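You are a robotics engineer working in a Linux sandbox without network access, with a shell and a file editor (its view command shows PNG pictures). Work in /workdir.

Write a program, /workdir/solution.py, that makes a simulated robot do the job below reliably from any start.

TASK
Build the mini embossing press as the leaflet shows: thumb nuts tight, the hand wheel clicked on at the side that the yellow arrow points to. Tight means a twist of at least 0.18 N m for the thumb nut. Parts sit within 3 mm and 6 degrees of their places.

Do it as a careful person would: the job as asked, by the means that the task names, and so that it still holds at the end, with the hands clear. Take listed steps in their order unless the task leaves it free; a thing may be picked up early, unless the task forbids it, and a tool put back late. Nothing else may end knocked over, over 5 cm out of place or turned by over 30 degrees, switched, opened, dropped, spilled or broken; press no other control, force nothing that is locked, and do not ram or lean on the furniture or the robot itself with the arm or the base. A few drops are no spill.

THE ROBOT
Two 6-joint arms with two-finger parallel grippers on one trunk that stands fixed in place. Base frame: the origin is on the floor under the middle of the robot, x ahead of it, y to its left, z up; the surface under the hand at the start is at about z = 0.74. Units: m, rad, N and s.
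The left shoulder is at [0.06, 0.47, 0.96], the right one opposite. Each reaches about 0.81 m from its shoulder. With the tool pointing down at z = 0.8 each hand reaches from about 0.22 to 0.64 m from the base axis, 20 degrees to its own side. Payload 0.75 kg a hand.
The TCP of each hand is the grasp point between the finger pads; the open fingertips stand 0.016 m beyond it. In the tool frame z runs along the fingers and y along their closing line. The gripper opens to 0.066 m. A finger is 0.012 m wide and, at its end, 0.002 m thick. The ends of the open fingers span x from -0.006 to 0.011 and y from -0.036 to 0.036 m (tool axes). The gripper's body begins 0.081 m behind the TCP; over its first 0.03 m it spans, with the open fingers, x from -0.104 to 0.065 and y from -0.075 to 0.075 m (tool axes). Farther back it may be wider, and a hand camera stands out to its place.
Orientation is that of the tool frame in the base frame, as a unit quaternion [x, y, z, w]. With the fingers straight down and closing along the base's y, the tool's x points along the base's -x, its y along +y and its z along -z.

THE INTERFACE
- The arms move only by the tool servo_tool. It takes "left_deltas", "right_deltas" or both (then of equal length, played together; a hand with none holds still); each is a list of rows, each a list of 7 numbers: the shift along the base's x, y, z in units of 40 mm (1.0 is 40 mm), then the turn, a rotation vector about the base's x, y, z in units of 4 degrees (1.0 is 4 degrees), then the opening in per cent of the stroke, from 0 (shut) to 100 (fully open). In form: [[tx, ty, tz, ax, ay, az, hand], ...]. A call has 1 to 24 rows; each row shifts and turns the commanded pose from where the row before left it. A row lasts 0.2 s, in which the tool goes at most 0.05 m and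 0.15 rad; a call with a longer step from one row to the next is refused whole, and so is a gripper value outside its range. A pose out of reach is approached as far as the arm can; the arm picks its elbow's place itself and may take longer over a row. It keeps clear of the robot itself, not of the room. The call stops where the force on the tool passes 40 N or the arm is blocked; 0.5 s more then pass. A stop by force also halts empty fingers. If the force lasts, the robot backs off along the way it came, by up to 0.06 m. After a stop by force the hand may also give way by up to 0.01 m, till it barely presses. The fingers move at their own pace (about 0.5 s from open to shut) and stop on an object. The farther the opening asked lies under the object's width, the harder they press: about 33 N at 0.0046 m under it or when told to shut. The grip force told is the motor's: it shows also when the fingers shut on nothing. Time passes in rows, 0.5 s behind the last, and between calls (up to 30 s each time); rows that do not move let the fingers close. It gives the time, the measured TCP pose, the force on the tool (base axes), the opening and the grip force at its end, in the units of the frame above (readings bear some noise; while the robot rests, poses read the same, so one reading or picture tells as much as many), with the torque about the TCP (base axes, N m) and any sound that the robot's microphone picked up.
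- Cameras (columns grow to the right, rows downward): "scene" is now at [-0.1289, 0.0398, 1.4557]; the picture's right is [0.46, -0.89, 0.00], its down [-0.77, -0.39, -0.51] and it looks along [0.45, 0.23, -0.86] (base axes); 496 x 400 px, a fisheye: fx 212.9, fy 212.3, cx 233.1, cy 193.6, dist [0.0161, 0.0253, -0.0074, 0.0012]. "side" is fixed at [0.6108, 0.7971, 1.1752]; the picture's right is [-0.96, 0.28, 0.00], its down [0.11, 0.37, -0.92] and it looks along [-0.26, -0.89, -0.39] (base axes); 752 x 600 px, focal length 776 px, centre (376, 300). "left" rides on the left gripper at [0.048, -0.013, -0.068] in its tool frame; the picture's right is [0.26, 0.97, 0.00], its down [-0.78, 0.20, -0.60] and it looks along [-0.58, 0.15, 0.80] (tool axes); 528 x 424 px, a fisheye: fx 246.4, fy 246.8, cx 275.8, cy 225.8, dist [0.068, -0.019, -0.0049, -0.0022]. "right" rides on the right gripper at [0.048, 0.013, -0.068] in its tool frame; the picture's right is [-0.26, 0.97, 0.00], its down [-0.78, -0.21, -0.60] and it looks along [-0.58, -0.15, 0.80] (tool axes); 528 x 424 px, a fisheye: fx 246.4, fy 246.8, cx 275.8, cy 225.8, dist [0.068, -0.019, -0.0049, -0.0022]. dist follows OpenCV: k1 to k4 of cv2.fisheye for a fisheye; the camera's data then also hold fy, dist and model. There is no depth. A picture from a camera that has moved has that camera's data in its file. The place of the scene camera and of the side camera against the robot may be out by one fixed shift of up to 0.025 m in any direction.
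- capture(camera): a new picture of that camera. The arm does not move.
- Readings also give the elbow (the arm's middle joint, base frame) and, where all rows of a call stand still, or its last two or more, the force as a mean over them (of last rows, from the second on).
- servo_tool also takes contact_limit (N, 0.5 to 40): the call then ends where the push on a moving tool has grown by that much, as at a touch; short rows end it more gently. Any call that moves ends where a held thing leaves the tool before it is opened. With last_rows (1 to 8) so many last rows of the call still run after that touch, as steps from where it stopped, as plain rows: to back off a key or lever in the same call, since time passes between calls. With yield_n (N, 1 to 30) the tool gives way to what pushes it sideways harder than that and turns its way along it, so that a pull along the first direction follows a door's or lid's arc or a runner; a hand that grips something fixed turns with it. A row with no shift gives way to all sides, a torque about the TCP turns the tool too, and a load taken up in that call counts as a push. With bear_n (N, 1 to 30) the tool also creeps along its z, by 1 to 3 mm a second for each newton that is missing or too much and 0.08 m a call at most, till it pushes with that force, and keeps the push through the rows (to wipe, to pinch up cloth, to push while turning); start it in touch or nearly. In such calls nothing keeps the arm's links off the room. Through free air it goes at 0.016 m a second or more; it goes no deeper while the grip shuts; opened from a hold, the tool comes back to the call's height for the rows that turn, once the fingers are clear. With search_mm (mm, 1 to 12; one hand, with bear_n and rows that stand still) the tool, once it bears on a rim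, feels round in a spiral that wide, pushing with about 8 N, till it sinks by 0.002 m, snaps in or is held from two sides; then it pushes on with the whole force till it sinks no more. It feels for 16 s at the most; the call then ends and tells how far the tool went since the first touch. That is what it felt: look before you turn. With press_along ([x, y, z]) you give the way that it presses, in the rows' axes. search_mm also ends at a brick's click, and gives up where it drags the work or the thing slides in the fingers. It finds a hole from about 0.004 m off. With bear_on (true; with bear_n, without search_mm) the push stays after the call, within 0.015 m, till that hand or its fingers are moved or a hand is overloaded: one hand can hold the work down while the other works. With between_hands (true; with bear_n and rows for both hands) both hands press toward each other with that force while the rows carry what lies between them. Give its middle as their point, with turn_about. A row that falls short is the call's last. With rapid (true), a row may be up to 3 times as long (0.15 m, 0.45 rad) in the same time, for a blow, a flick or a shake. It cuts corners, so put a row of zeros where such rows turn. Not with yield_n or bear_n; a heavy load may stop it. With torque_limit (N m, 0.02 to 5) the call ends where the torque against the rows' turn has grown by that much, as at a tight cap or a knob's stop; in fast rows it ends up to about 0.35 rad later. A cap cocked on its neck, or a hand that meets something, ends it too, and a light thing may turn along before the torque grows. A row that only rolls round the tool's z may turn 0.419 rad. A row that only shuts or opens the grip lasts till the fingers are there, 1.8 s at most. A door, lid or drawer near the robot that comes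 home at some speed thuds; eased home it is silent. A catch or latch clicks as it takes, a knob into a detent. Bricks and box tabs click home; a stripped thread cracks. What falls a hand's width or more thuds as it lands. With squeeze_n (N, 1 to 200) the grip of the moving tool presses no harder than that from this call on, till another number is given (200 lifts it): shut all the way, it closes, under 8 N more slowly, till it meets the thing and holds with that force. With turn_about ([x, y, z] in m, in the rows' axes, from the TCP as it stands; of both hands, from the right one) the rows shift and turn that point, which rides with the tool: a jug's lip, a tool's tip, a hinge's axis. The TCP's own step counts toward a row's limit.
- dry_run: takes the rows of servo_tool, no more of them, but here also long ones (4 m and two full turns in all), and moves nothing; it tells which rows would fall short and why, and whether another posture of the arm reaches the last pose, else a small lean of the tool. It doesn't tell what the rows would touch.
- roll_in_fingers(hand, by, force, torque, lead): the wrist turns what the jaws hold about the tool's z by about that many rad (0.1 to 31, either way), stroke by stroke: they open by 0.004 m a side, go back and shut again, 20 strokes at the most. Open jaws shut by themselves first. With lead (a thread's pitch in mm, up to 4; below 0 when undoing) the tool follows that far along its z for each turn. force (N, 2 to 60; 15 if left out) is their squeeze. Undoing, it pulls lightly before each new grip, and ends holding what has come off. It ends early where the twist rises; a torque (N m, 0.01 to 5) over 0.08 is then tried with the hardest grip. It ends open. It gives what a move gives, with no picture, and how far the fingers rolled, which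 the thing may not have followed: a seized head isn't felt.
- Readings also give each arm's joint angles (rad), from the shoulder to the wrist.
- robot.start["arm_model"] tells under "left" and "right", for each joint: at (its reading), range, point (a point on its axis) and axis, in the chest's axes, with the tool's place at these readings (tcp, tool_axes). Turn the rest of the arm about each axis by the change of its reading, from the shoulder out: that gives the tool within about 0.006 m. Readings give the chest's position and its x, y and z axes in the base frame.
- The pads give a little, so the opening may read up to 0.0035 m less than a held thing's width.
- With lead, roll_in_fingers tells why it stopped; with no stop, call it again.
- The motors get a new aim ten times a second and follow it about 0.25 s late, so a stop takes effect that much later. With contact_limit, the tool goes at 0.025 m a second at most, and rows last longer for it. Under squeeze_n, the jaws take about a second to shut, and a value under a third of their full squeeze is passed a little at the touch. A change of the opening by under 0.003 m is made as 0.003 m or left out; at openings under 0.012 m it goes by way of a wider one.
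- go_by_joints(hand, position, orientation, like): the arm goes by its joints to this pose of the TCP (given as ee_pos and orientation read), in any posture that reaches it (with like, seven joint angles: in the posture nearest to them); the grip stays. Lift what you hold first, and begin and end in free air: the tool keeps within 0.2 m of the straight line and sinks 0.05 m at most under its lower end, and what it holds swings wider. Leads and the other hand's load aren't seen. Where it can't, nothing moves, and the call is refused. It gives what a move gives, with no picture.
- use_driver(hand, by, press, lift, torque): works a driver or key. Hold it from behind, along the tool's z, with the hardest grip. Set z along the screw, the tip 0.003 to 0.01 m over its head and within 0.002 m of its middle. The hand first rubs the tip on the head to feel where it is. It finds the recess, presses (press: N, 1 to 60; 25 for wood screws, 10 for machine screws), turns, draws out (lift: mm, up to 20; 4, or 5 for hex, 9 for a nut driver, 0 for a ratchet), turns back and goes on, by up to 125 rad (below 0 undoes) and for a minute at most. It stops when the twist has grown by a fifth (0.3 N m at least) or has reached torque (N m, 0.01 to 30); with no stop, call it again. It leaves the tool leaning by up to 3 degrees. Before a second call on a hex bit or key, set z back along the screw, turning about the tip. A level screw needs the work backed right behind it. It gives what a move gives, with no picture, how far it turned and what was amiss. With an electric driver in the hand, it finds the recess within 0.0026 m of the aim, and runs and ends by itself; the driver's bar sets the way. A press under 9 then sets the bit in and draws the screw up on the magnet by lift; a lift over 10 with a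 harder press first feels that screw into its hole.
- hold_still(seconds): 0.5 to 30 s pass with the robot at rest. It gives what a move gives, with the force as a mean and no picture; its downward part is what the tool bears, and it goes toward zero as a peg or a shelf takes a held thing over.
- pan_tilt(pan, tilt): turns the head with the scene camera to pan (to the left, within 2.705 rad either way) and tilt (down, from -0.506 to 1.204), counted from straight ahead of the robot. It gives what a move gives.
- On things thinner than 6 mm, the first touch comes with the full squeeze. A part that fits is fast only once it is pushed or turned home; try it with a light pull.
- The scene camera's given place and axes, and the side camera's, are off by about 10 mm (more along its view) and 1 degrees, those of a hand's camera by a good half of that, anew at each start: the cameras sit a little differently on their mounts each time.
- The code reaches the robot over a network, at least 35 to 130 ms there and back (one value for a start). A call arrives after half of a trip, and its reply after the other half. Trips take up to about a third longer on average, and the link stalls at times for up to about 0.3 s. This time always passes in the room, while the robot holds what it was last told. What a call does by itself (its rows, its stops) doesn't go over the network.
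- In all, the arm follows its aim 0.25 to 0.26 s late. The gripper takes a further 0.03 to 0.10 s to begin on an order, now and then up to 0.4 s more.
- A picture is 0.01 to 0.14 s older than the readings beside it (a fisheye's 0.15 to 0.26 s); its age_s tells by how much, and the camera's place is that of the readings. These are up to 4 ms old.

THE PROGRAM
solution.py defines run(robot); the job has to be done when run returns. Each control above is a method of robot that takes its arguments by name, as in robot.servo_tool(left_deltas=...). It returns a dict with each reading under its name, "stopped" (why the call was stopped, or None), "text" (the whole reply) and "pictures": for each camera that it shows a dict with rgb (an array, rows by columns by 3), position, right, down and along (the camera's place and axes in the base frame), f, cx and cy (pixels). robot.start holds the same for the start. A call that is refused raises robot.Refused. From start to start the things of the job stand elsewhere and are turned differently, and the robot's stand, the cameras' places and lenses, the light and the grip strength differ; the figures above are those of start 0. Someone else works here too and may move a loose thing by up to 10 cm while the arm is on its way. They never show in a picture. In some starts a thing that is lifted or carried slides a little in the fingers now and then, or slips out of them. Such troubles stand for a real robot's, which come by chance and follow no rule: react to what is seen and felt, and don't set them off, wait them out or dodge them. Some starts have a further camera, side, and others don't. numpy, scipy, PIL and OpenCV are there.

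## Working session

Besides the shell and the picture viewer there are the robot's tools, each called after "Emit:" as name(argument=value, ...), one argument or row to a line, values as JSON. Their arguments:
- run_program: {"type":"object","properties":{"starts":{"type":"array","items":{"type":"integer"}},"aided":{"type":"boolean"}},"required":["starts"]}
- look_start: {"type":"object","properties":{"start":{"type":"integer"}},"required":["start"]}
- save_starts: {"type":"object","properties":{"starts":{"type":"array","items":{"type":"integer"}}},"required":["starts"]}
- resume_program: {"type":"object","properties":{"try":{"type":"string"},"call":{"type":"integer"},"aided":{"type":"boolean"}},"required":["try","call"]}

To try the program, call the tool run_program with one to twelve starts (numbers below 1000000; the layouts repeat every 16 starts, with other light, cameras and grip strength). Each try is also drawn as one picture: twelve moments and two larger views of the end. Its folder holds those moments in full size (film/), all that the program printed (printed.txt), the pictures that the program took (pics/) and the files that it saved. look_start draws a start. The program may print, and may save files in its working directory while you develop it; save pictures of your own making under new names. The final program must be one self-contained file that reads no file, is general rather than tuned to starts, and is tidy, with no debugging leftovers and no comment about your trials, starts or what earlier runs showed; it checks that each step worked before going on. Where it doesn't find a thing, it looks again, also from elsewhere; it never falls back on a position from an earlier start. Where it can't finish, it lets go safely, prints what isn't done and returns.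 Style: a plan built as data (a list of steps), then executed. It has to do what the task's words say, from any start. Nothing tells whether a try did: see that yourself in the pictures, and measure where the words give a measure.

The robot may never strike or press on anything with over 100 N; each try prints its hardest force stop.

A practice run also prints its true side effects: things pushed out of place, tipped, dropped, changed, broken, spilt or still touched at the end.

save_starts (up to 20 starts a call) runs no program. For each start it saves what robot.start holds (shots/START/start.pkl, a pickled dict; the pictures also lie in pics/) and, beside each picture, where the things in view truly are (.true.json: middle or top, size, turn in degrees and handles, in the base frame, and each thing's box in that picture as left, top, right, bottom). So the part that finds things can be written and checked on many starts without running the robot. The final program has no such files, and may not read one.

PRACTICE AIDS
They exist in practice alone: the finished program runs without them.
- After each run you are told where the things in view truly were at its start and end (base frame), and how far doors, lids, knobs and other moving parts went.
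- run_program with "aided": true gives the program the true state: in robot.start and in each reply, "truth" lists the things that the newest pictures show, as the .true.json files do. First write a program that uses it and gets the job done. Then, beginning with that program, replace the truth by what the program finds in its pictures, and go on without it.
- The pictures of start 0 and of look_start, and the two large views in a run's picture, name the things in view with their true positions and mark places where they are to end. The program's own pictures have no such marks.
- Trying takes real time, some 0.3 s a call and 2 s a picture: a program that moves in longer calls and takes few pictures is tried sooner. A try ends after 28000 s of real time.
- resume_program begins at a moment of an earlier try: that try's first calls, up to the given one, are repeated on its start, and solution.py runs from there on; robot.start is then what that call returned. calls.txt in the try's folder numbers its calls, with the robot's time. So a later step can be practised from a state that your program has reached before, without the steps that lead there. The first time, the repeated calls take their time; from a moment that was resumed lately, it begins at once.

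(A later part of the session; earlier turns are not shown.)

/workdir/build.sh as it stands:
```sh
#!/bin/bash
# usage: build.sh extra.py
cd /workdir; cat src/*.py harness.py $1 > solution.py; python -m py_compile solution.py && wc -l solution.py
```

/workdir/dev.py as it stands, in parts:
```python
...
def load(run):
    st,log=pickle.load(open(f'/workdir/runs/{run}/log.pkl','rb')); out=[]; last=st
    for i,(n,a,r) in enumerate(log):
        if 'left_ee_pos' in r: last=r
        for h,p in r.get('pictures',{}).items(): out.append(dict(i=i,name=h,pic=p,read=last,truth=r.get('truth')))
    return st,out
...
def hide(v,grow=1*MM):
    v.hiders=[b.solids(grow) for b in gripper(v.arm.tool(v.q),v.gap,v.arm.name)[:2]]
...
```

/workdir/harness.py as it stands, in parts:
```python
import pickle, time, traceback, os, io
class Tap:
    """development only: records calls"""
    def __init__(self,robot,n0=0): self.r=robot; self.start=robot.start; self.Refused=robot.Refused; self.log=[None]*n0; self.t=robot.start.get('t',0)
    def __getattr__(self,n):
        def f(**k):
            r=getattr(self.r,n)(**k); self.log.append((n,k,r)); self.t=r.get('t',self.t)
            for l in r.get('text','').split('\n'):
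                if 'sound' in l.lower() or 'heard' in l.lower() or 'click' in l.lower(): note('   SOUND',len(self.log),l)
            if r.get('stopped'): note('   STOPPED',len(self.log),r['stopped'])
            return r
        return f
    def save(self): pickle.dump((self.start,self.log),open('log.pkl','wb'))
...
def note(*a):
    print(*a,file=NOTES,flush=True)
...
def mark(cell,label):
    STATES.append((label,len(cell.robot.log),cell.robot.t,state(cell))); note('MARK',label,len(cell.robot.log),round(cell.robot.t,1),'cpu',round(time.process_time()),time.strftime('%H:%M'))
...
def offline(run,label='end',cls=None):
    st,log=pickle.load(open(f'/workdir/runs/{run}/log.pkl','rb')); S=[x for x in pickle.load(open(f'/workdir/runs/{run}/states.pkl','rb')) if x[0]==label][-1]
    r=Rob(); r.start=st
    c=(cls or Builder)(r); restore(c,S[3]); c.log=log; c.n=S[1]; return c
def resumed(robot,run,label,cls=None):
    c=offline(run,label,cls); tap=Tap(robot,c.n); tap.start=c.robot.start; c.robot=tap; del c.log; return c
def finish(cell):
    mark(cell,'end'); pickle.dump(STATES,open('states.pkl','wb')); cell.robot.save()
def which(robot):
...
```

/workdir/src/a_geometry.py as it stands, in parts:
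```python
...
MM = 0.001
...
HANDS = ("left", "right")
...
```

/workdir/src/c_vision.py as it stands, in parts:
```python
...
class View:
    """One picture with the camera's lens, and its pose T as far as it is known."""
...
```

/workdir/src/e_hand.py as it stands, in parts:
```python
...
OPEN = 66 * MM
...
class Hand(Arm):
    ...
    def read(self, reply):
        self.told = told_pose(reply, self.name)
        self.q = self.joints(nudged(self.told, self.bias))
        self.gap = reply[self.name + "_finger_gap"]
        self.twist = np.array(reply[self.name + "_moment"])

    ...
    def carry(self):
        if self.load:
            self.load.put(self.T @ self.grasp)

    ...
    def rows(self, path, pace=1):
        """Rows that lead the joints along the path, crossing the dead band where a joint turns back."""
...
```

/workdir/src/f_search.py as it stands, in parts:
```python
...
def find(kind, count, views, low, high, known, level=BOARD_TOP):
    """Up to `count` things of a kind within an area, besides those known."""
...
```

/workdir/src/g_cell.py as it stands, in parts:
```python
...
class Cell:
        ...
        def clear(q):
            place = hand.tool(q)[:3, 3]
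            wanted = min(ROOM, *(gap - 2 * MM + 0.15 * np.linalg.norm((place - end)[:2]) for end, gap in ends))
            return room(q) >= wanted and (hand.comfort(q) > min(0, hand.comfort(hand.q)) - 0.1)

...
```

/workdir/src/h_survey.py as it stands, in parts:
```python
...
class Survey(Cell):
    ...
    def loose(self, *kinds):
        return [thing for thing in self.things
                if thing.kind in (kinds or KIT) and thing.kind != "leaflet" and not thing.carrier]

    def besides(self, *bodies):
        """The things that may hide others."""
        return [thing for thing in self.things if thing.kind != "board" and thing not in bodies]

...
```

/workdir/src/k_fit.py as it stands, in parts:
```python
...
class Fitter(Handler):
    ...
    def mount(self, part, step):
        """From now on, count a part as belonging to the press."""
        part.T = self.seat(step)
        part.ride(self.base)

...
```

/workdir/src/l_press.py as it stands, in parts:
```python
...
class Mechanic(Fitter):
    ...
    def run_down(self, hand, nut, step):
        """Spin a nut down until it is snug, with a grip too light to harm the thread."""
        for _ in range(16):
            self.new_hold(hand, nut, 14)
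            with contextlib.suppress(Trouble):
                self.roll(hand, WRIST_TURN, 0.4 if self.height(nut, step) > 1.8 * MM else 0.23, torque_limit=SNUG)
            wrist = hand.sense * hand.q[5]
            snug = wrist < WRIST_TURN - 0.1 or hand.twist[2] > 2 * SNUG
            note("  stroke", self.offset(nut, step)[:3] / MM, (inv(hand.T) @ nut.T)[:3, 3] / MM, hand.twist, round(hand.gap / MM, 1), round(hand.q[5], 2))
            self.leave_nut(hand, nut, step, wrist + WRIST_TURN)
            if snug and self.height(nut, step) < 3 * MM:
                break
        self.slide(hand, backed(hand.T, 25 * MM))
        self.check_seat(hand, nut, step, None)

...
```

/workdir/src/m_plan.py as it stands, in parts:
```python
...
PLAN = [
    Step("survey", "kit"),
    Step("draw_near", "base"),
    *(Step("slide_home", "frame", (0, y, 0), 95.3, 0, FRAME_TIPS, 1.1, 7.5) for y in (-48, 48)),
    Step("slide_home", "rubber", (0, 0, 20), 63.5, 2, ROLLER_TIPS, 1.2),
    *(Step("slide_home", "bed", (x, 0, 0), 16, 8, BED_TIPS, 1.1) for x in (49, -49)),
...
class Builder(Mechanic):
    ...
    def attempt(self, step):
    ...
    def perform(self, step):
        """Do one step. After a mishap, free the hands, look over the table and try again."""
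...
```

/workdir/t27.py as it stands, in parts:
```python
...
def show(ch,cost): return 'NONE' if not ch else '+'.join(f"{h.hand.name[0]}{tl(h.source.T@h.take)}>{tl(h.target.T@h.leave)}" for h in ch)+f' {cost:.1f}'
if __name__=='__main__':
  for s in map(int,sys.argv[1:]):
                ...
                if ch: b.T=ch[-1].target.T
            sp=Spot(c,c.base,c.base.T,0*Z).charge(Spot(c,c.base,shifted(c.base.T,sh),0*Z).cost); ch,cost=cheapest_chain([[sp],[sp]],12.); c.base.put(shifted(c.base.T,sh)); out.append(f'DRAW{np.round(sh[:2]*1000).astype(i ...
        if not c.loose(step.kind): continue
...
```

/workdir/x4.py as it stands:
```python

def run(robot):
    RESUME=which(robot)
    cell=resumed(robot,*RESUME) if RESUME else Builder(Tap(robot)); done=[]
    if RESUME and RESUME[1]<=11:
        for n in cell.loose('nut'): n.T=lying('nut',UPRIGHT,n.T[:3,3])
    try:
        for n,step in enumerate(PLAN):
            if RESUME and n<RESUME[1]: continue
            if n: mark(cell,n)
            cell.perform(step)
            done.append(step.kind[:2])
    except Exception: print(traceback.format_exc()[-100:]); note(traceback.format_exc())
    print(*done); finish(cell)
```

```bash
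cd /workdir && python - <<'E'
import json,glob
for s in range(16):
    seen={}
    for f in glob.glob(f'shots/{s}/**/*.true.json',recursive=True):
        for t in json.load(open(f))['things']:
            if 'centre' in t: seen[(t['name'],tuple(t['centre']))]=t
    print(s,len(seen),[(k[0][:9],k[1],t.get('tilt')) for k,t in seen.items() if ((t.get('tilt') or 0)>3 or t['foot_top_z'][0]<0.747) and not any(w in k[0] for w in ('roller','wheel','board','leaf'))],[k[1][:2] for k in seen if 'base' in k[0]])
E
sed -i 's/RESUME\[1\]<=11/RESUME[0][:3] in ("016","017","018","019","020")/' x4.py; ./build.sh x4.py
```

```text
0 16 [('feed bed', (0.622, 0.309, 0.764), 13)] [(0.485, 0.03)]
1 16 [] [(0.485, 0.08)]
2 16 [('top bridg', (0.611, -0.285, 0.771), 24)] [(0.535, -0.07)]
3 16 [('bearing b', (0.632, -0.043, 0.75), 90), ('bearing b', (0.593, 0.283, 0.75), 90), ('feed bed', (0.589, -0.451, 0.757), 0)] [(0.485, -0.07)]
4 16 [('bearing b', (0.631, 0.049, 0.75), 90), ('top bridg', (0.577, -0.158, 0.771), 25)] [(0.485, 0.03)]
5 16 [('bearing b', (0.513, 0.437, 0.752), 90)] [(0.535, 0.08)]
6 16 [('bearing b', (0.627, 0.043, 0.753), 36), ('feed bed', (0.625, 0.263, 0.764), 13), ('feed bed', (0.547, -0.324, 0.763), 9)] [(0.485, 0.03)]
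7 16 [('bearing b', (0.527, 0.39, 0.75), 90), ('top bridg', (0.603, -0.156, 0.769), 38)] [(0.485, 0.03)]
8 16 [('bearing b', (0.39, 0.284, 0.752), 90), ('feed bed', (0.385, -0.455, 0.757), 0), ('top bridg', (0.545, -0.353, 0.767), 5)] [(0.435, -0.07)]
9 16 [('feed bed', (0.497, -0.337, 0.757), 0)] [(0.485, 0.03)]
10 16 [('feed bed', (0.567, 0.332, 0.765), 13), ('feed bed', (0.468, -0.307, 0.765), 14), ('top bridg', (0.529, -0.109, 0.772), 11)] [(0.435, 0.03)]
11 16 [] [(0.435, -0.12)]
12 16 [('feed bed', (0.403, -0.359, 0.757), 0)] [(0.485, 0.03)]
13 16 [('feed bed', (0.464, -0.435, 0.757), 0), ('top bridg', (0.573, -0.22, 0.774), 4)] [(0.485, -0.07)]
14 16 [('feed bed', (0.444, -0.265, 0.764), 11)] [(0.485, 0.08)]
15 16 [('feed bed', (0.483, -0.478, 0.763), 8), ('top bridg', (0.608, -0.281, 0.767), 25), ('thumb nut', (0.276, -0.153, 0.752), 90)] [(0.485, -0.12)]
2452 solution.py
```

```bash
cd /workdir && for d in runs/009_* runs/015_* runs/014_*; do echo $d $(stat -c %y $d/log.pkl | cut -c12-19) $(stat -c %y $d/solution.py | cut -c12-19) $(ls -t $d/pics | tail -1 | xargs -I{} stat -c %y $d/pics/{} | cut -c12-19) $(grep -m1 MARK $d/notes.txt 2>/dev/null); done; du -sh runs; df -h . | tail -1
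```

```text
runs/009_start0 12:45:12 12:43:49 00:00:00
runs/009_start11 12:45:14 12:43:51 00:00:00
runs/009_start13 12:46:11 12:45:03 00:00:00
runs/009_start14 12:46:10 12:45:03 00:00:00
runs/009_start15 12:45:44 12:44:24 00:00:00
runs/009_start2 12:45:42 12:44:26 00:00:00
runs/009_start3 12:45:40 12:44:22 00:00:00
runs/009_start4 12:45:08 12:43:51 00:00:00
runs/009_start5 12:45:47 12:44:26 00:00:00
runs/009_start6 12:46:09 12:45:05 00:00:00
runs/009_start7 12:46:06 12:45:00 00:00:00
runs/009_start8 12:45:06 12:43:49 00:00:00
runs/015_start0 15:07:50 15:01:15 00:00:00 MARK 0 51 129.9 cpu 55 15:05
runs/015_start11 15:29:53 15:01:37 00:00:00 MARK 0 49 126.4 cpu 55 15:05
runs/015_start13 15:08:20 15:01:16 00:00:00 MARK 0 49 124.4 cpu 56 15:05
runs/015_start15 15:09:26 15:01:16 00:00:00 MARK 0 60 177.4 cpu 62 15:05
runs/015_start8 15:08:13 15:01:14 00:00:00 MARK 0 83 235.7 cpu 75 15:07
runs/014_start0 14:45:11 14:39:33 00:00:00 MARK 0 54 131.2 cpu 51 14:43
runs/014_start11 14:52:26 14:39:34 00:00:00 MARK 0 67 189.8 cpu 61 14:44
runs/014_start7 14:44:37 14:39:34 00:00:00 MARK 0 52 124.2 cpu 49 14:43
runs/014_start8 14:53:03 14:39:33 00:00:00 MARK 0 51 124.4 cpu 50 14:43
2.2G	runs
/dev/vda        252G  3.6G   78G   5% /
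```

```bash
cd /workdir && python - <<'E'
s=open('harness.py').read()
s=s.replace('''        def f(**k):
''','''        def f(**k):
            if time.time()-BEGUN>LIMIT*60: raise Late()
''').replace('class Tap:','BEGUN=time.time(); LIMIT=100\nclass Late(BaseException): pass\nclass Tap:')
s=s.replace('''            for l in r.get('text','').split('\\n'):
                if 'sound' in l.lower() or 'heard' in l.lower() or 'click' in l.lower(): note('   SOUND',len(self.log),l)
''','''            if r.get('heard'): note('   SOUND',len(self.log),r['heard'])
''')
open('harness.py','w').write(s)
E
cat > x4.py <<'E'
def run(robot):
    RESUME=which(robot)
    cell=resumed(robot,*RESUME) if RESUME else Builder(Tap(robot)); n=0
    try:
        for n,step in enumerate(PLAN):
            if RESUME and n<RESUME[1]: continue
            if n: mark(cell,n)
            cell.perform(step)
        print('all done')
    except (Exception,Late) as e: print(n,repr(e)[:70]); note(traceback.format_exc())
    finish(cell)
E
./build.sh x4.py; OMP_NUM_THREADS=1 timeout 500 python t27.py 11 15 2>&1 | tail -5
```

```text
2451 solution.py
Traceback (most recent call last):
  File "/workdir/t27.py", line 16, in <module>
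    sh,bl=c.best_stand()
          ~~~~~~~~~~~~^^
TypeError: Mechanic.best_stand() missing 1 required positional argument: 'fixed'
```

```bash
cd /workdir && cat > dry.py <<'E'
from dev import *
import dev
class Dry(Builder):
    def play(self,rows,still=1,**o):
        for h,r in rows.items():
            self.robot.t+=0.2*(len(r)+still)+0.6
            assert np.isfinite(np.array(r)).all()
            if h.opening<h.gap and not h.load and h.opening>0 or (self.step.kind=='wheel' and h.opening<h.gap and not h.load): h.q=np.r_[h.q[:5],h.want[5]]
            else: h.q=h.want
            h.twist=np.array([0,0,.4*(self.step.action=='tighten' or 'torque_limit' in o)]); h.carry()
        self.robot.log.append((0,0,collections.defaultdict(int)))
    def set_fingers(self,h,op,squeeze=200):
        h.opening=op; h.gap=op if op>20*MM else getattr(self,'w',25*MM)
    def pinch(self,hop): self.w=hop.width-1.5*MM; Builder.pinch(self,hop)
    def snap(self,h): return None
    def measure(self,*a): pass
    def locate(self,*a): pass
    def take_stock(self,*a): pass
    def inspect(self,b): return []
def dry(c,first=1,show=False):
    L=[]
    def nt(*a):
        if a[0] in ('STEP','DRAW','TROUBLE','  brace'): L.append(a)
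    dev.note=nt; globals()['note']=nt
    c.robot.log=[]; c.robot.t=0; out=[]
    for step in PLAN[first:]:
        c.step=step; L.clear(); t=time.time()
        try: c.attempt(step)
        except Trouble as e:
            out.append(f'{step.kind} FAIL {e}'); 
            if show: print(traceback.format_exc()[-500:])
            for h in c.hands: h.load=None; h.opening=h.gap=OPEN
            if step.travel and c.loose(step.kind): c.mount(c.loose(step.kind)[0],step)
            continue
        out.append(step.kind[:3]+':'+';'.join(','.join(x[0]+x[-2:].lstrip('t') for x in a[3])+f' {a[4]:.1f}' if a[0]=='STEP' else (str(np.round(a[1][:2]*1000))+str(a[2]) if a[0]=='DRAW' else 'brace'+str(a[1] is not None)) for a in L)+(f'[{time.time()-t:.0f}s]' if time.time()-t>12 else ''))
    return '|'.join(o for o in out if len(o)>4)+f' t={c.robot.t:.0f}'
def views_of(c):
    V=[]
    for i,(k,a,r) in enumerate(c.log[:c.n]):
        if k=='capture' and a['camera'] in HANDS:
            h=c.hands[HANDS.index(a['camera'])]; v=View(r['pictures'][a['camera']],h); v.gap=OPEN; hide(v); V.append(v)
    return V
if __name__=='__main__':
  for run in sys.argv[1:]:
    run,_,label=run.partition(':'); label=int(label or 1)
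    c=offline(run,label,Dry)
    if run<'021':
        V=views_of(c); c.things=[t for t in c.things if t.kind!='nut']; c.things+=find('nut',4,V,c.low,c.high,c.besides())
    print(run,dry(c,label,True),flush=True)
E
(OMP_NUM_THREADS=1 python dry.py 016_start15 016_start0 > o1.txt 2>&1 &  OMP_NUM_THREADS=1 python dry.py 016_start6 016_start11 > o2.txt 2>&1; wait); cat o1.txt o2.txt
```

```text
        ~~~~~~~~~^^^^^^
  File "/workdir/src/m_plan.py", line 50, in attempt
    return getattr(self, step.action)(hops[0], step)
           ~~~~~~~~~~~~~~~~~~~~~~~~~~^^^^^^^^^^^^^^^
  File "/workdir/src/l_press.py", line 106, in screw_on
    self.start_thread(hand, hop.source.part, step)
    ~~~~~~~~~~~~~~~~~^^^^^^^^^^^^^^^^^^^^^^^^^^^^^
  File "/workdir/src/l_press.py", line 97, in start_thread
    raise Trouble("the nut does not take the thread")
dev.Trouble: the nut does not take the thread

        ~~~~~~~~~^^^^^^
  File "/workdir/src/m_plan.py", line 50, in attempt
    return getattr(self, step.action)(hops[0], step)
           ~~~~~~~~~~~~~~~~~~~~~~~~~~^^^^^^^^^^^^^^^
  File "/workdir/src/l_press.py", line 106, in screw_on
    self.start_thread(hand, hop.source.part, step)
    ~~~~~~~~~~~~~~~~~^^^^^^^^^^^^^^^^^^^^^^^^^^^^^
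  File "/workdir/src/l_press.py", line 97, in start_thread
    raise Trouble("the nut does not take the thread")
dev.Trouble: the nut does not take the thread

        ~~~~~~~~~^^^^^^
  File "/workdir/src/m_plan.py", line 50, in attempt
    return getattr(self, step.action)(hops[0], step)
           ~~~~~~~~~~~~~~~~~~~~~~~~~~^^^^^^^^^^^^^^^
  File "/workdir/src/l_press.py", line 106, in screw_on
    self.start_thread(hand, hop.source.part, step)
    ~~~~~~~~~~~~~~~~~^^^^^^^^^^^^^^^^^^^^^^^^^^^^^
  File "/workdir/src/l_press.py", line 97, in start_thread
    raise Trouble("the nut does not take the thread")
dev.Trouble: the nut does not take the thread

Traceback (most recent call last):
  File "/workdir/dry.py", line 28, in dry
    try: c.attempt(step)
         ~~~~~~~~~^^^^^^
  File "/workdir/src/m_plan.py", line 52, in attempt
    raise Trouble("no way to bring the " + step.kind + " to its place")
dev.Trouble: no way to bring the nut to its place

016_start15 bas:[-40.  -8.][]|fra:r36 0.6|fra:l54 1.2|rub:r6 0.5|bed:r6 0.3|bed:l6,r12 1.2;r6 0.2|blo:r0 0.9|blo:l6,r6 1.8;r0 0.9|ste:r0 0.0|bri:r30 1.1|nut FAIL the nut does not take the thread|nut FAIL the nut does not take the thread|nut FAIL the nut does not take the thread|nut FAIL no way to bring the nut to its place|whe:r15 0.2;braceTrue t=1306
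        ~~~~~~~~~^^^^^^
  File "/workdir/src/m_plan.py", line 50, in attempt
    return getattr(self, step.action)(hops[0], step)
           ~~~~~~~~~~~~~~~~~~~~~~~~~~^^^^^^^^^^^^^^^
  File "/workdir/src/l_press.py", line 106, in screw_on
    self.start_thread(hand, hop.source.part, step)
    ~~~~~~~~~~~~~~~~~^^^^^^^^^^^^^^^^^^^^^^^^^^^^^
  File "/workdir/src/l_press.py", line 97, in start_thread
    raise Trouble("the nut does not take the thread")
dev.Trouble: the nut does not take the thread

        ~~~~~~~~~^^^^^^
  File "/workdir/src/m_plan.py", line 50, in attempt
    return getattr(self, step.action)(hops[0], step)
           ~~~~~~~~~~~~~~~~~~~~~~~~~~^^^^^^^^^^^^^^^
  File "/workdir/src/l_press.py", line 106, in screw_on
    self.start_thread(hand, hop.source.part, step)
    ~~~~~~~~~~~~~~~~~^^^^^^^^^^^^^^^^^^^^^^^^^^^^^
  File "/workdir/src/l_press.py", line 97, in start_thread
    raise Trouble("the nut does not take the thread")
dev.Trouble: the nut does not take the thread

        ~~~~~~~~~^^^^^^
  File "/workdir/src/m_plan.py", line 50, in attempt
    return getattr(self, step.action)(hops[0], step)
           ~~~~~~~~~~~~~~~~~~~~~~~~~~^^^^^^^^^^^^^^^
  File "/workdir/src/l_press.py", line 106, in screw_on
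    self.start_thread(hand, hop.source.part, step)
    ~~~~~~~~~~~~~~~~~^^^^^^^^^^^^^^^^^^^^^^^^^^^^^
  File "/workdir/src/l_press.py", line 97, in start_thread
    raise Trouble("the nut does not take the thread")
dev.Trouble: the nut does not take the thread

Traceback (most recent call last):
  File "/workdir/dry.py", line 28, in dry
    try: c.attempt(step)
         ~~~~~~~~~^^^^^^
  File "/workdir/src/m_plan.py", line 52, in attempt
    raise Trouble("no way to bring the " + step.kind + " to its place")
dev.Trouble: no way to bring the nut to its place

016_start0 bas:[-96. -24.]['nut', 'nut'];[-104.  -16.]['nut'];[-104.  -16.][]|fra:l24 0.3|fra:l12 0.2|rub:l0 0.2|bed:l24,l6 2.1;l6 1.1[12s]|bed:r6 0.3|blo:l18 1.1|blo:l24,l0 2.4;l0 0.9|ste:r12 0.1|bri:r6 1.3|nut FAIL the nut does not take the thread|nut FAIL the nut does not take the thread|nut FAIL the nut does not take the thread|nut FAIL no way to bring the nut to its place|whe:r6 0.2;braceTrue t=1439
        ~~~~~~~~~^^^^^^
  File "/workdir/src/m_plan.py", line 50, in attempt
    return getattr(self, step.action)(hops[0], step)
           ~~~~~~~~~~~~~~~~~~~~~~~~~~^^^^^^^^^^^^^^^
  File "/workdir/src/l_press.py", line 106, in screw_on
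    self.start_thread(hand, hop.source.part, step)
    ~~~~~~~~~~~~~~~~~^^^^^^^^^^^^^^^^^^^^^^^^^^^^^
  File "/workdir/src/l_press.py", line 97, in start_thread
    raise Trouble("the nut does not take the thread")
dev.Trouble: the nut does not take the thread

        ~~~~~~~~~^^^^^^
  File "/workdir/src/m_plan.py", line 50, in attempt
    return getattr(self, step.action)(hops[0], step)
           ~~~~~~~~~~~~~~~~~~~~~~~~~~^^^^^^^^^^^^^^^
  File "/workdir/src/l_press.py", line 106, in screw_on
    self.start_thread(hand, hop.source.part, step)
    ~~~~~~~~~~~~~~~~~^^^^^^^^^^^^^^^^^^^^^^^^^^^^^
  File "/workdir/src/l_press.py", line 97, in start_thread
    raise Trouble("the nut does not take the thread")
dev.Trouble: the nut does not take the thread

        ~~~~~~~~~^^^^^^
  File "/workdir/src/m_plan.py", line 50, in attempt
    return getattr(self, step.action)(hops[0], step)
           ~~~~~~~~~~~~~~~~~~~~~~~~~~^^^^^^^^^^^^^^^
  File "/workdir/src/l_press.py", line 106, in screw_on
    self.start_thread(hand, hop.source.part, step)
    ~~~~~~~~~~~~~~~~~^^^^^^^^^^^^^^^^^^^^^^^^^^^^^
  File "/workdir/src/l_press.py", line 97, in start_thread
    raise Trouble("the nut does not take the thread")
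dev.Trouble: the nut does not take the thread

        ~~~~~~~~~^^^^^^
  File "/workdir/src/m_plan.py", line 50, in attempt
    return getattr(self, step.action)(hops[0], step)
           ~~~~~~~~~~~~~~~~~~~~~~~~~~^^^^^^^^^^^^^^^
  File "/workdir/src/l_press.py", line 106, in screw_on
    self.start_thread(hand, hop.source.part, step)
    ~~~~~~~~~~~~~~~~~^^^^^^^^^^^^^^^^^^^^^^^^^^^^^
  File "/workdir/src/l_press.py", line 97, in start_thread
    raise Trouble("the nut does not take the thread")
dev.Trouble: the nut does not take the thread

016_start6 bas:[-104.  -32.]['nut', 'nut'];[-104.  -32.]['nut'];[-104.  -32.][]|fra:l30 0.4|fra:l6 0.2|rub:l0 0.2|bed:r6 2.1|bed:l18 0.4|blo:l24 1.2|blo:l42 3.7;l48 1.8|ste:r10 0.0|bri:r6 0.6|nut FAIL the nut does not take the thread|nut FAIL the nut does not take the thread|nut FAIL the nut does not take the thread|nut FAIL the nut does not take the thread|whe:r6 0.2;braceTrue t=1685
        ~~~~~~~~~^^^^^^
  File "/workdir/src/m_plan.py", line 50, in attempt
    return getattr(self, step.action)(hops[0], step)
           ~~~~~~~~~~~~~~~~~~~~~~~~~~^^^^^^^^^^^^^^^
  File "/workdir/src/l_press.py", line 106, in screw_on
    self.start_thread(hand, hop.source.part, step)
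    ~~~~~~~~~~~~~~~~~^^^^^^^^^^^^^^^^^^^^^^^^^^^^^
  File "/workdir/src/l_press.py", line 97, in start_thread
    raise Trouble("the nut does not take the thread")
dev.Trouble: the nut does not take the thread

        ~~~~~~~~~^^^^^^
  File "/workdir/src/m_plan.py", line 50, in attempt
    return getattr(self, step.action)(hops[0], step)
           ~~~~~~~~~~~~~~~~~~~~~~~~~~^^^^^^^^^^^^^^^
  File "/workdir/src/l_press.py", line 106, in screw_on
    self.start_thread(hand, hop.source.part, step)
    ~~~~~~~~~~~~~~~~~^^^^^^^^^^^^^^^^^^^^^^^^^^^^^
  File "/workdir/src/l_press.py", line 97, in start_thread
    raise Trouble("the nut does not take the thread")
dev.Trouble: the nut does not take the thread

        ~~~~~~~~~^^^^^^
  File "/workdir/src/m_plan.py", line 50, in attempt
    return getattr(self, step.action)(hops[0], step)
           ~~~~~~~~~~~~~~~~~~~~~~~~~~^^^^^^^^^^^^^^^
  File "/workdir/src/l_press.py", line 106, in screw_on
    self.start_thread(hand, hop.source.part, step)
    ~~~~~~~~~~~~~~~~~^^^^^^^^^^^^^^^^^^^^^^^^^^^^^
  File "/workdir/src/l_press.py", line 97, in start_thread
    raise Trouble("the nut does not take the thread")
dev.Trouble: the nut does not take the thread

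        ~~~~~~~~~^^^^^^
  File "/workdir/src/m_plan.py", line 50, in attempt
    return getattr(self, step.action)(hops[0], step)
           ~~~~~~~~~~~~~~~~~~~~~~~~~~^^^^^^^^^^^^^^^
  File "/workdir/src/l_press.py", line 106, in screw_on
    self.start_thread(hand, hop.source.part, step)
    ~~~~~~~~~~~~~~~~~^^^^^^^^^^^^^^^^^^^^^^^^^^^^^
  File "/workdir/src/l_press.py", line 97, in start_thread
    raise Trouble("the nut does not take the thread")
dev.Trouble: the nut does not take the thread

016_start11 bas:[-16.   0.][]|fra:r24 0.4|fra:l48 0.7|rub:r6 0.4|bed:r6 0.3|bed:l6,r6 1.1;r6 0.2|blo:r30 1.3|blo:l42 1.6|ste:r0 0.0|bri:r0 0.4|nut FAIL the nut does not take the thread|nut FAIL the nut does not take the thread|nut FAIL the nut does not take the thread|nut FAIL the nut does not take the thread|whe:r0 0.3;braceTrue t=1464
```

```bash
cd /workdir; ls; wc -l src/*.py; cat dry.py; cat build.sh; cat x4.py
```

```text
__pycache__
build.sh
bundle.py
cal
cal0.py
cal10.pkl
colours.npy
crop.py
dev.py
dry.py
ed.py
grid0.py
harness.py
kin0.py
lag.pkl
lg.py
lib0.py
mont.py
o1.txt
o2.txt
o3.txt
old_b_shapes.py
old_c_vision.py
old_d_arm.py
pics
plot.py
runs
shots
solution.py
src
start0
t1.py
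t10.py
t11.py
t12.py
t13.py
t14.py
t15.py
t16.py
t17.py
t18.py
t19.py
t2.py
t20.py
t21.py
t22.py
t23.py
t24.py
t25.py
t26.py
t27.py
t28.py
t29.py
t3.py
t30.py
t31.py
t32.py
t33.py
t34.py
t35.py
t36.py
t37.py
t38.py
t39.py
t4.py
t40.py
t41.py
t42.py
t43.py
t44.py
t45.py
t46.py
t47.py
t48.py
t49.py
t5.py
t50.py
t51.py
t52.py
t6.py
t7.py
t8.py
t9.py
trims.pkl
v
vis0.py
x1.py
x2.py
x3.py
x4.py
x5.py
x6.py
x7.py
   246 src/a_geometry.py
   180 src/b_shapes.py
   280 src/c_vision.py
   129 src/d_arm.py
   184 src/e_hand.py
   121 src/f_search.py
   209 src/g_cell.py
   193 src/h_survey.py
   212 src/i_grips.py
   130 src/j_handle.py
   205 src/k_fit.py
   219 src/l_press.py
    76 src/m_plan.py
  2384 total
from dev import *
import dev
class Dry(Builder):
    def play(self,rows,still=1,**o):
        for h,r in rows.items():
            self.robot.t+=0.2*(len(r)+still)+0.6
            assert np.isfinite(np.array(r)).all()
            if h.opening<h.gap and not h.load and h.opening>0 or (self.step.kind=='wheel' and h.opening<h.gap and not h.load): h.q=np.r_[h.q[:5],h.want[5]]
            else: h.q=h.want
            h.twist=np.array([0,0,.4*(self.step.action=='tighten' or 'torque_limit' in o)]); h.carry()
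        self.robot.log.append((0,0,collections.defaultdict(int)))
    def set_fingers(self,h,op,squeeze=200):
        h.opening=op; h.gap=op if op>20*MM else getattr(self,'w',25*MM)
    def pinch(self,hop): self.w=hop.width-1.5*MM; Builder.pinch(self,hop)
    def snap(self,h): return None
    def measure(self,*a): pass
    def locate(self,*a): pass
    def take_stock(self,*a): pass
    def inspect(self,b): return []
def dry(c,first=1,show=False):
    L=[]
    def nt(*a):
        if a[0] in ('STEP','DRAW','TROUBLE','  brace'): L.append(a)
    dev.note=nt; globals()['note']=nt
    c.robot.log=[]; c.robot.t=0; out=[]
    for step in PLAN[first:]:
        c.step=step; L.clear(); t=time.time()
        try: c.attempt(step)
        except Trouble as e:
            out.append(f'{step.kind} FAIL {e}'); 
            if show: print(traceback.format_exc()[-500:])
            for h in c.hands: h.load=None; h.opening=h.gap=OPEN
            if step.travel and c.loose(step.kind): c.mount(c.loose(step.kind)[0],step)
            continue
        out.append(step.kind[:3]+':'+';'.join(','.join(x[0]+x[-2:].lstrip('t') for x in a[3])+f' {a[4]:.1f}' if a[0]=='STEP' else (str(np.round(a[1][:2]*1000))+str(a[2]) if a[0]=='DRAW' else 'brace'+str(a[1] is not None)) for a in L)+(f'[{time.time()-t:.0f}s]' if time.time()-t>12 else ''))
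    return '|'.join(o for o in out if len(o)>4)+f' t={c.robot.t:.0f}'
def views_of(c):
    V=[]
    for i,(k,a,r) in enumerate(c.log[:c.n]):
        if k=='capture' and a['camera'] in HANDS:
            h=c.hands[HANDS.index(a['camera'])]; v=View(r['pictures'][a['camera']],h); v.gap=OPEN; hide(v); V.append(v)
    return V
if __name__=='__main__':
  for run in sys.argv[1:]:
    run,_,label=run.partition(':'); label=int(label or 1)
    c=offline(run,label,Dry)
    if run<'021':
        V=views_of(c); c.things=[t for t in c.things if t.kind!='nut']; c.things+=find('nut',4,V,c.low,c.high,c.besides())
    print(run,dry(c,label,True),flush=True)
#!/bin/bash
# usage: build.sh extra.py
cd /workdir; cat src/*.py harness.py $1 > solution.py; python -m py_compile solution.py && wc -l solution.py
def run(robot):
    RESUME=which(robot)
    cell=resumed(robot,*RESUME) if RESUME else Builder(Tap(robot)); n=0
    try:
        for n,step in enumerate(PLAN):
            if RESUME and n<RESUME[1]: continue
            if n: mark(cell,n)
            cell.perform(step)
        print('all done')
    except (Exception,Late) as e: print(n,repr(e)[:70]); note(traceback.format_exc())
    finish(cell)
```

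```bash
cd /workdir; cat harness.py; cat src/m_plan.py
```

```text
import pickle, time, traceback, os, io
BEGUN=time.time(); LIMIT=100
class Late(BaseException): pass
class Tap:
    """development only: records calls"""
    def __init__(self,robot,n0=0): self.r=robot; self.start=robot.start; self.Refused=robot.Refused; self.log=[None]*n0; self.t=robot.start.get('t',0)
    def __getattr__(self,n):
        def f(**k):
            if time.time()-BEGUN>LIMIT*60: raise Late()
            r=getattr(self.r,n)(**k); self.log.append((n,k,r)); self.t=r.get('t',self.t)
            if r.get('heard'): note('   SOUND',len(self.log),r['heard'])
            if r.get('stopped'): note('   STOPPED',len(self.log),r['stopped'])
            return r
        return f
    def save(self): pickle.dump((self.start,self.log),open('log.pkl','wb'))
NOTES=open('notes.txt','w') if __name__!='dev' else None
def note(*a):
    print(*a,file=NOTES,flush=True)
np.set_printoptions(precision=2,suppress=True,linewidth=200)
def state(cell):
    T=cell.things
    return dict(hands=[{k:v for k,v in vars(h).items() if k not in ('load','hop')} for h in cell.hands],loads=[T.index(h.load) if h.load else None for h in cell.hands],
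        things=[(b.kind,b.T,T.index(b.carrier) if b.carrier else None) for b in T],
        extra={k:v for k,v in vars(cell).items() if k in ('low','high')})
def restore(cell,S):
    cell.things=[Body(k,T) for k,T,c in S['things']]
    for b,(k,T,c) in zip(cell.things,S['things']):
        if c is not None: b.ride(cell.things[c])
    for h,d,l in zip(cell.hands,S['hands'],S['loads']): vars(h).update(d); h.load=None if l is None else cell.things[l]
    vars(cell).update(S['extra']); cell.base=cell.known('base')[0]
    for l in cell.lookouts.values(): l.update(cell.base.T[0,3]+0.1)
STATES=[]
def mark(cell,label):
    STATES.append((label,len(cell.robot.log),cell.robot.t,state(cell))); note('MARK',label,len(cell.robot.log),round(cell.robot.t,1),'cpu',round(time.process_time()),time.strftime('%H:%M'))
class Rob:
    t=0; log=[]
def offline(run,label='end',cls=None):
    st,log=pickle.load(open(f'/workdir/runs/{run}/log.pkl','rb')); S=[x for x in pickle.load(open(f'/workdir/runs/{run}/states.pkl','rb')) if x[0]==label][-1]
    r=Rob(); r.start=st
    c=(cls or Builder)(r); restore(c,S[3]); c.log=log; c.n=S[1]; return c
def resumed(robot,run,label,cls=None):
    c=offline(run,label,cls); tap=Tap(robot,c.n); tap.start=c.robot.start; c.robot=tap; del c.log; return c
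def finish(cell):
    mark(cell,'end'); pickle.dump(STATES,open('states.pkl','wb')); cell.robot.save()
def which(robot):
    import glob
    if robot.start.get('t',0)<1: return None
    best=(9e9,)
    for f in sorted(glob.glob('/workdir/runs/*/states.pkl'))[::-1]:
        try: S=pickle.load(open(f,'rb'))
        except Exception: continue
        for label,n,t,s in S:
            if label=='end' or label>=100 or abs(t-robot.start['t'])>5: continue
            d=sum(np.linalg.norm(h['told'][:3,3]-robot.start[h['name']+'_ee_pos']) for h in s['hands'])
            if d<best[0]-1e-6: best=(d,f.split('/')[-2],label)
    note('RESUME',best); return best[1:]
# ---------------------------------------------------------------- the plan

# A step names what to do and with which part. Then, in mm and in the press's frame: the part's seat, the length
# of its way in, the height from which it may slide home by itself, its leading points, the play they have
# at the mouth, how much farther in a second mouth lies, and the direction in which the part would come out.
Step = collections.namedtuple("Step", "action kind place travel drop tips play ledge strokes out",
                              defaults=[None] * 6 + [0, (), Z])
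FRAME_TIPS, ROLLER_TIPS = [(-27, 0, 0), (27, 0, 0)], [(0, -38, 0), (0, 38, 0)]
BLOCK_TIPS, BED_TIPS = [(0, -10, -10), (0, 10, -10)], [(-16, 0, 0), (16, 0, 0)]

PLAN = [
    Step("survey", "kit"),
    Step("draw_near", "base"),
    *(Step("slide_home", "frame", (0, y, 0), 95.3, 0, FRAME_TIPS, 1.1, 7.5) for y in (-48, 48)),
    Step("slide_home", "rubber", (0, 0, 20), 63.5, 2, ROLLER_TIPS, 1.2),
    *(Step("slide_home", "bed", (x, 0, 0), 16, 8, BED_TIPS, 1.1) for x in (49, -49)),
    *(Step("slide_home", "block", (0, y, 38.2), 52, 8, BLOCK_TIPS, 0.7, 4, [(0, y / 8, 0)]) for y in (-48, 48)),
    Step("slide_home", "steel", (0, 0, 56.4), 27.1, 0, ROLLER_TIPS, 1.2, 0, [(0, y, -3) for y in (-7, 7, 0)]),
    Step("slide_home", "bridge", (0, 0, 78), 17.3, 0, [(x, y, 0) for x, y in STUDS], 1.1, 7.5, [(0, 0, -3)]),
    *(Step("screw_on", "nut", (x, y, 95.5), 7.3, 7.3, [(0, 0, -7.5)], 1.3) for x, y in STUDS),
    *(Step("tighten", "nut", (*STUDS[k], 95.5)) for k in (0, 3, 1, 2)),
    Step("click_on", "wheel", (0, -63, 56.4), 13.2, 6, [(0, 0, 0)], 1.0, 0, (), -Y),
    Step("withdraw", "hands"),
]
TRIES = 3


class Builder(Mechanic):

    def targets(self, step):
        lift = self.outward(step) * ((step.travel - step.drop) * MM + HOVER)
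        spots = [Spot(self, part, self.seat(step, step.drop * MM), lift) for part in self.loose(step.kind)]
        return [self.upright(spot) for spot in spots] if step.kind == "nut" else spots

    def attempt(self, step):
        if step.travel is None:
            return getattr(self, step.action)(step)
        part = self.on_guides(step)
        if part and step.action == "screw_on":
            return self.run_down(self.reach_nut(part), part, step)
        if part and self.height(part, step) < 3 * MM:
            return self.mount(part, step)
        for _ in range(5):
            hops, cost = plan_hops(self, self.targets(step))
            note("STEP", step.kind, step.place, [hop.hand.name + str(round(angle(hop.target.T[:3, :3] @ hop.leave[:3, 2], -Z) / DEG)) for hop in hops or []], round(cost, 2), round(self.robot.t), len(self.robot.log))
            if not hops:
                break
            self.take(hops[0])
            if hops[0].target.lift is not REST_LIFT:
                return getattr(self, step.action)(hops[0], step)
            self.set_down(hops[0])
        raise Trouble("no way to bring the " + step.kind + " to its place")

    def free_hands(self):
        for hand in self.hands:
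                self.put_back(hand)

    def perform(self, step):
        """Do one step. After a mishap, free the hands, look over the table and try again."""
        for tries in range(TRIES):
            try:
                if tries and step.action != "survey":
                    self.take_stock([(step.kind, pose(np.array(step.place) * MM))] if step.travel else [])
                return self.attempt(step)
            except Exception as trouble:
                note("TROUBLE", trouble, len(self.robot.log), traceback.format_exc().replace("\n", " ").split("in attempt")[-1][-600:])
                last = trouble
                self.free_hands()
        raise last

    def withdraw(self, step):
        """Take both hands well clear of the press."""
        for hand in self.hands:
            hand.opening = OPEN
            self.park(hand)
```

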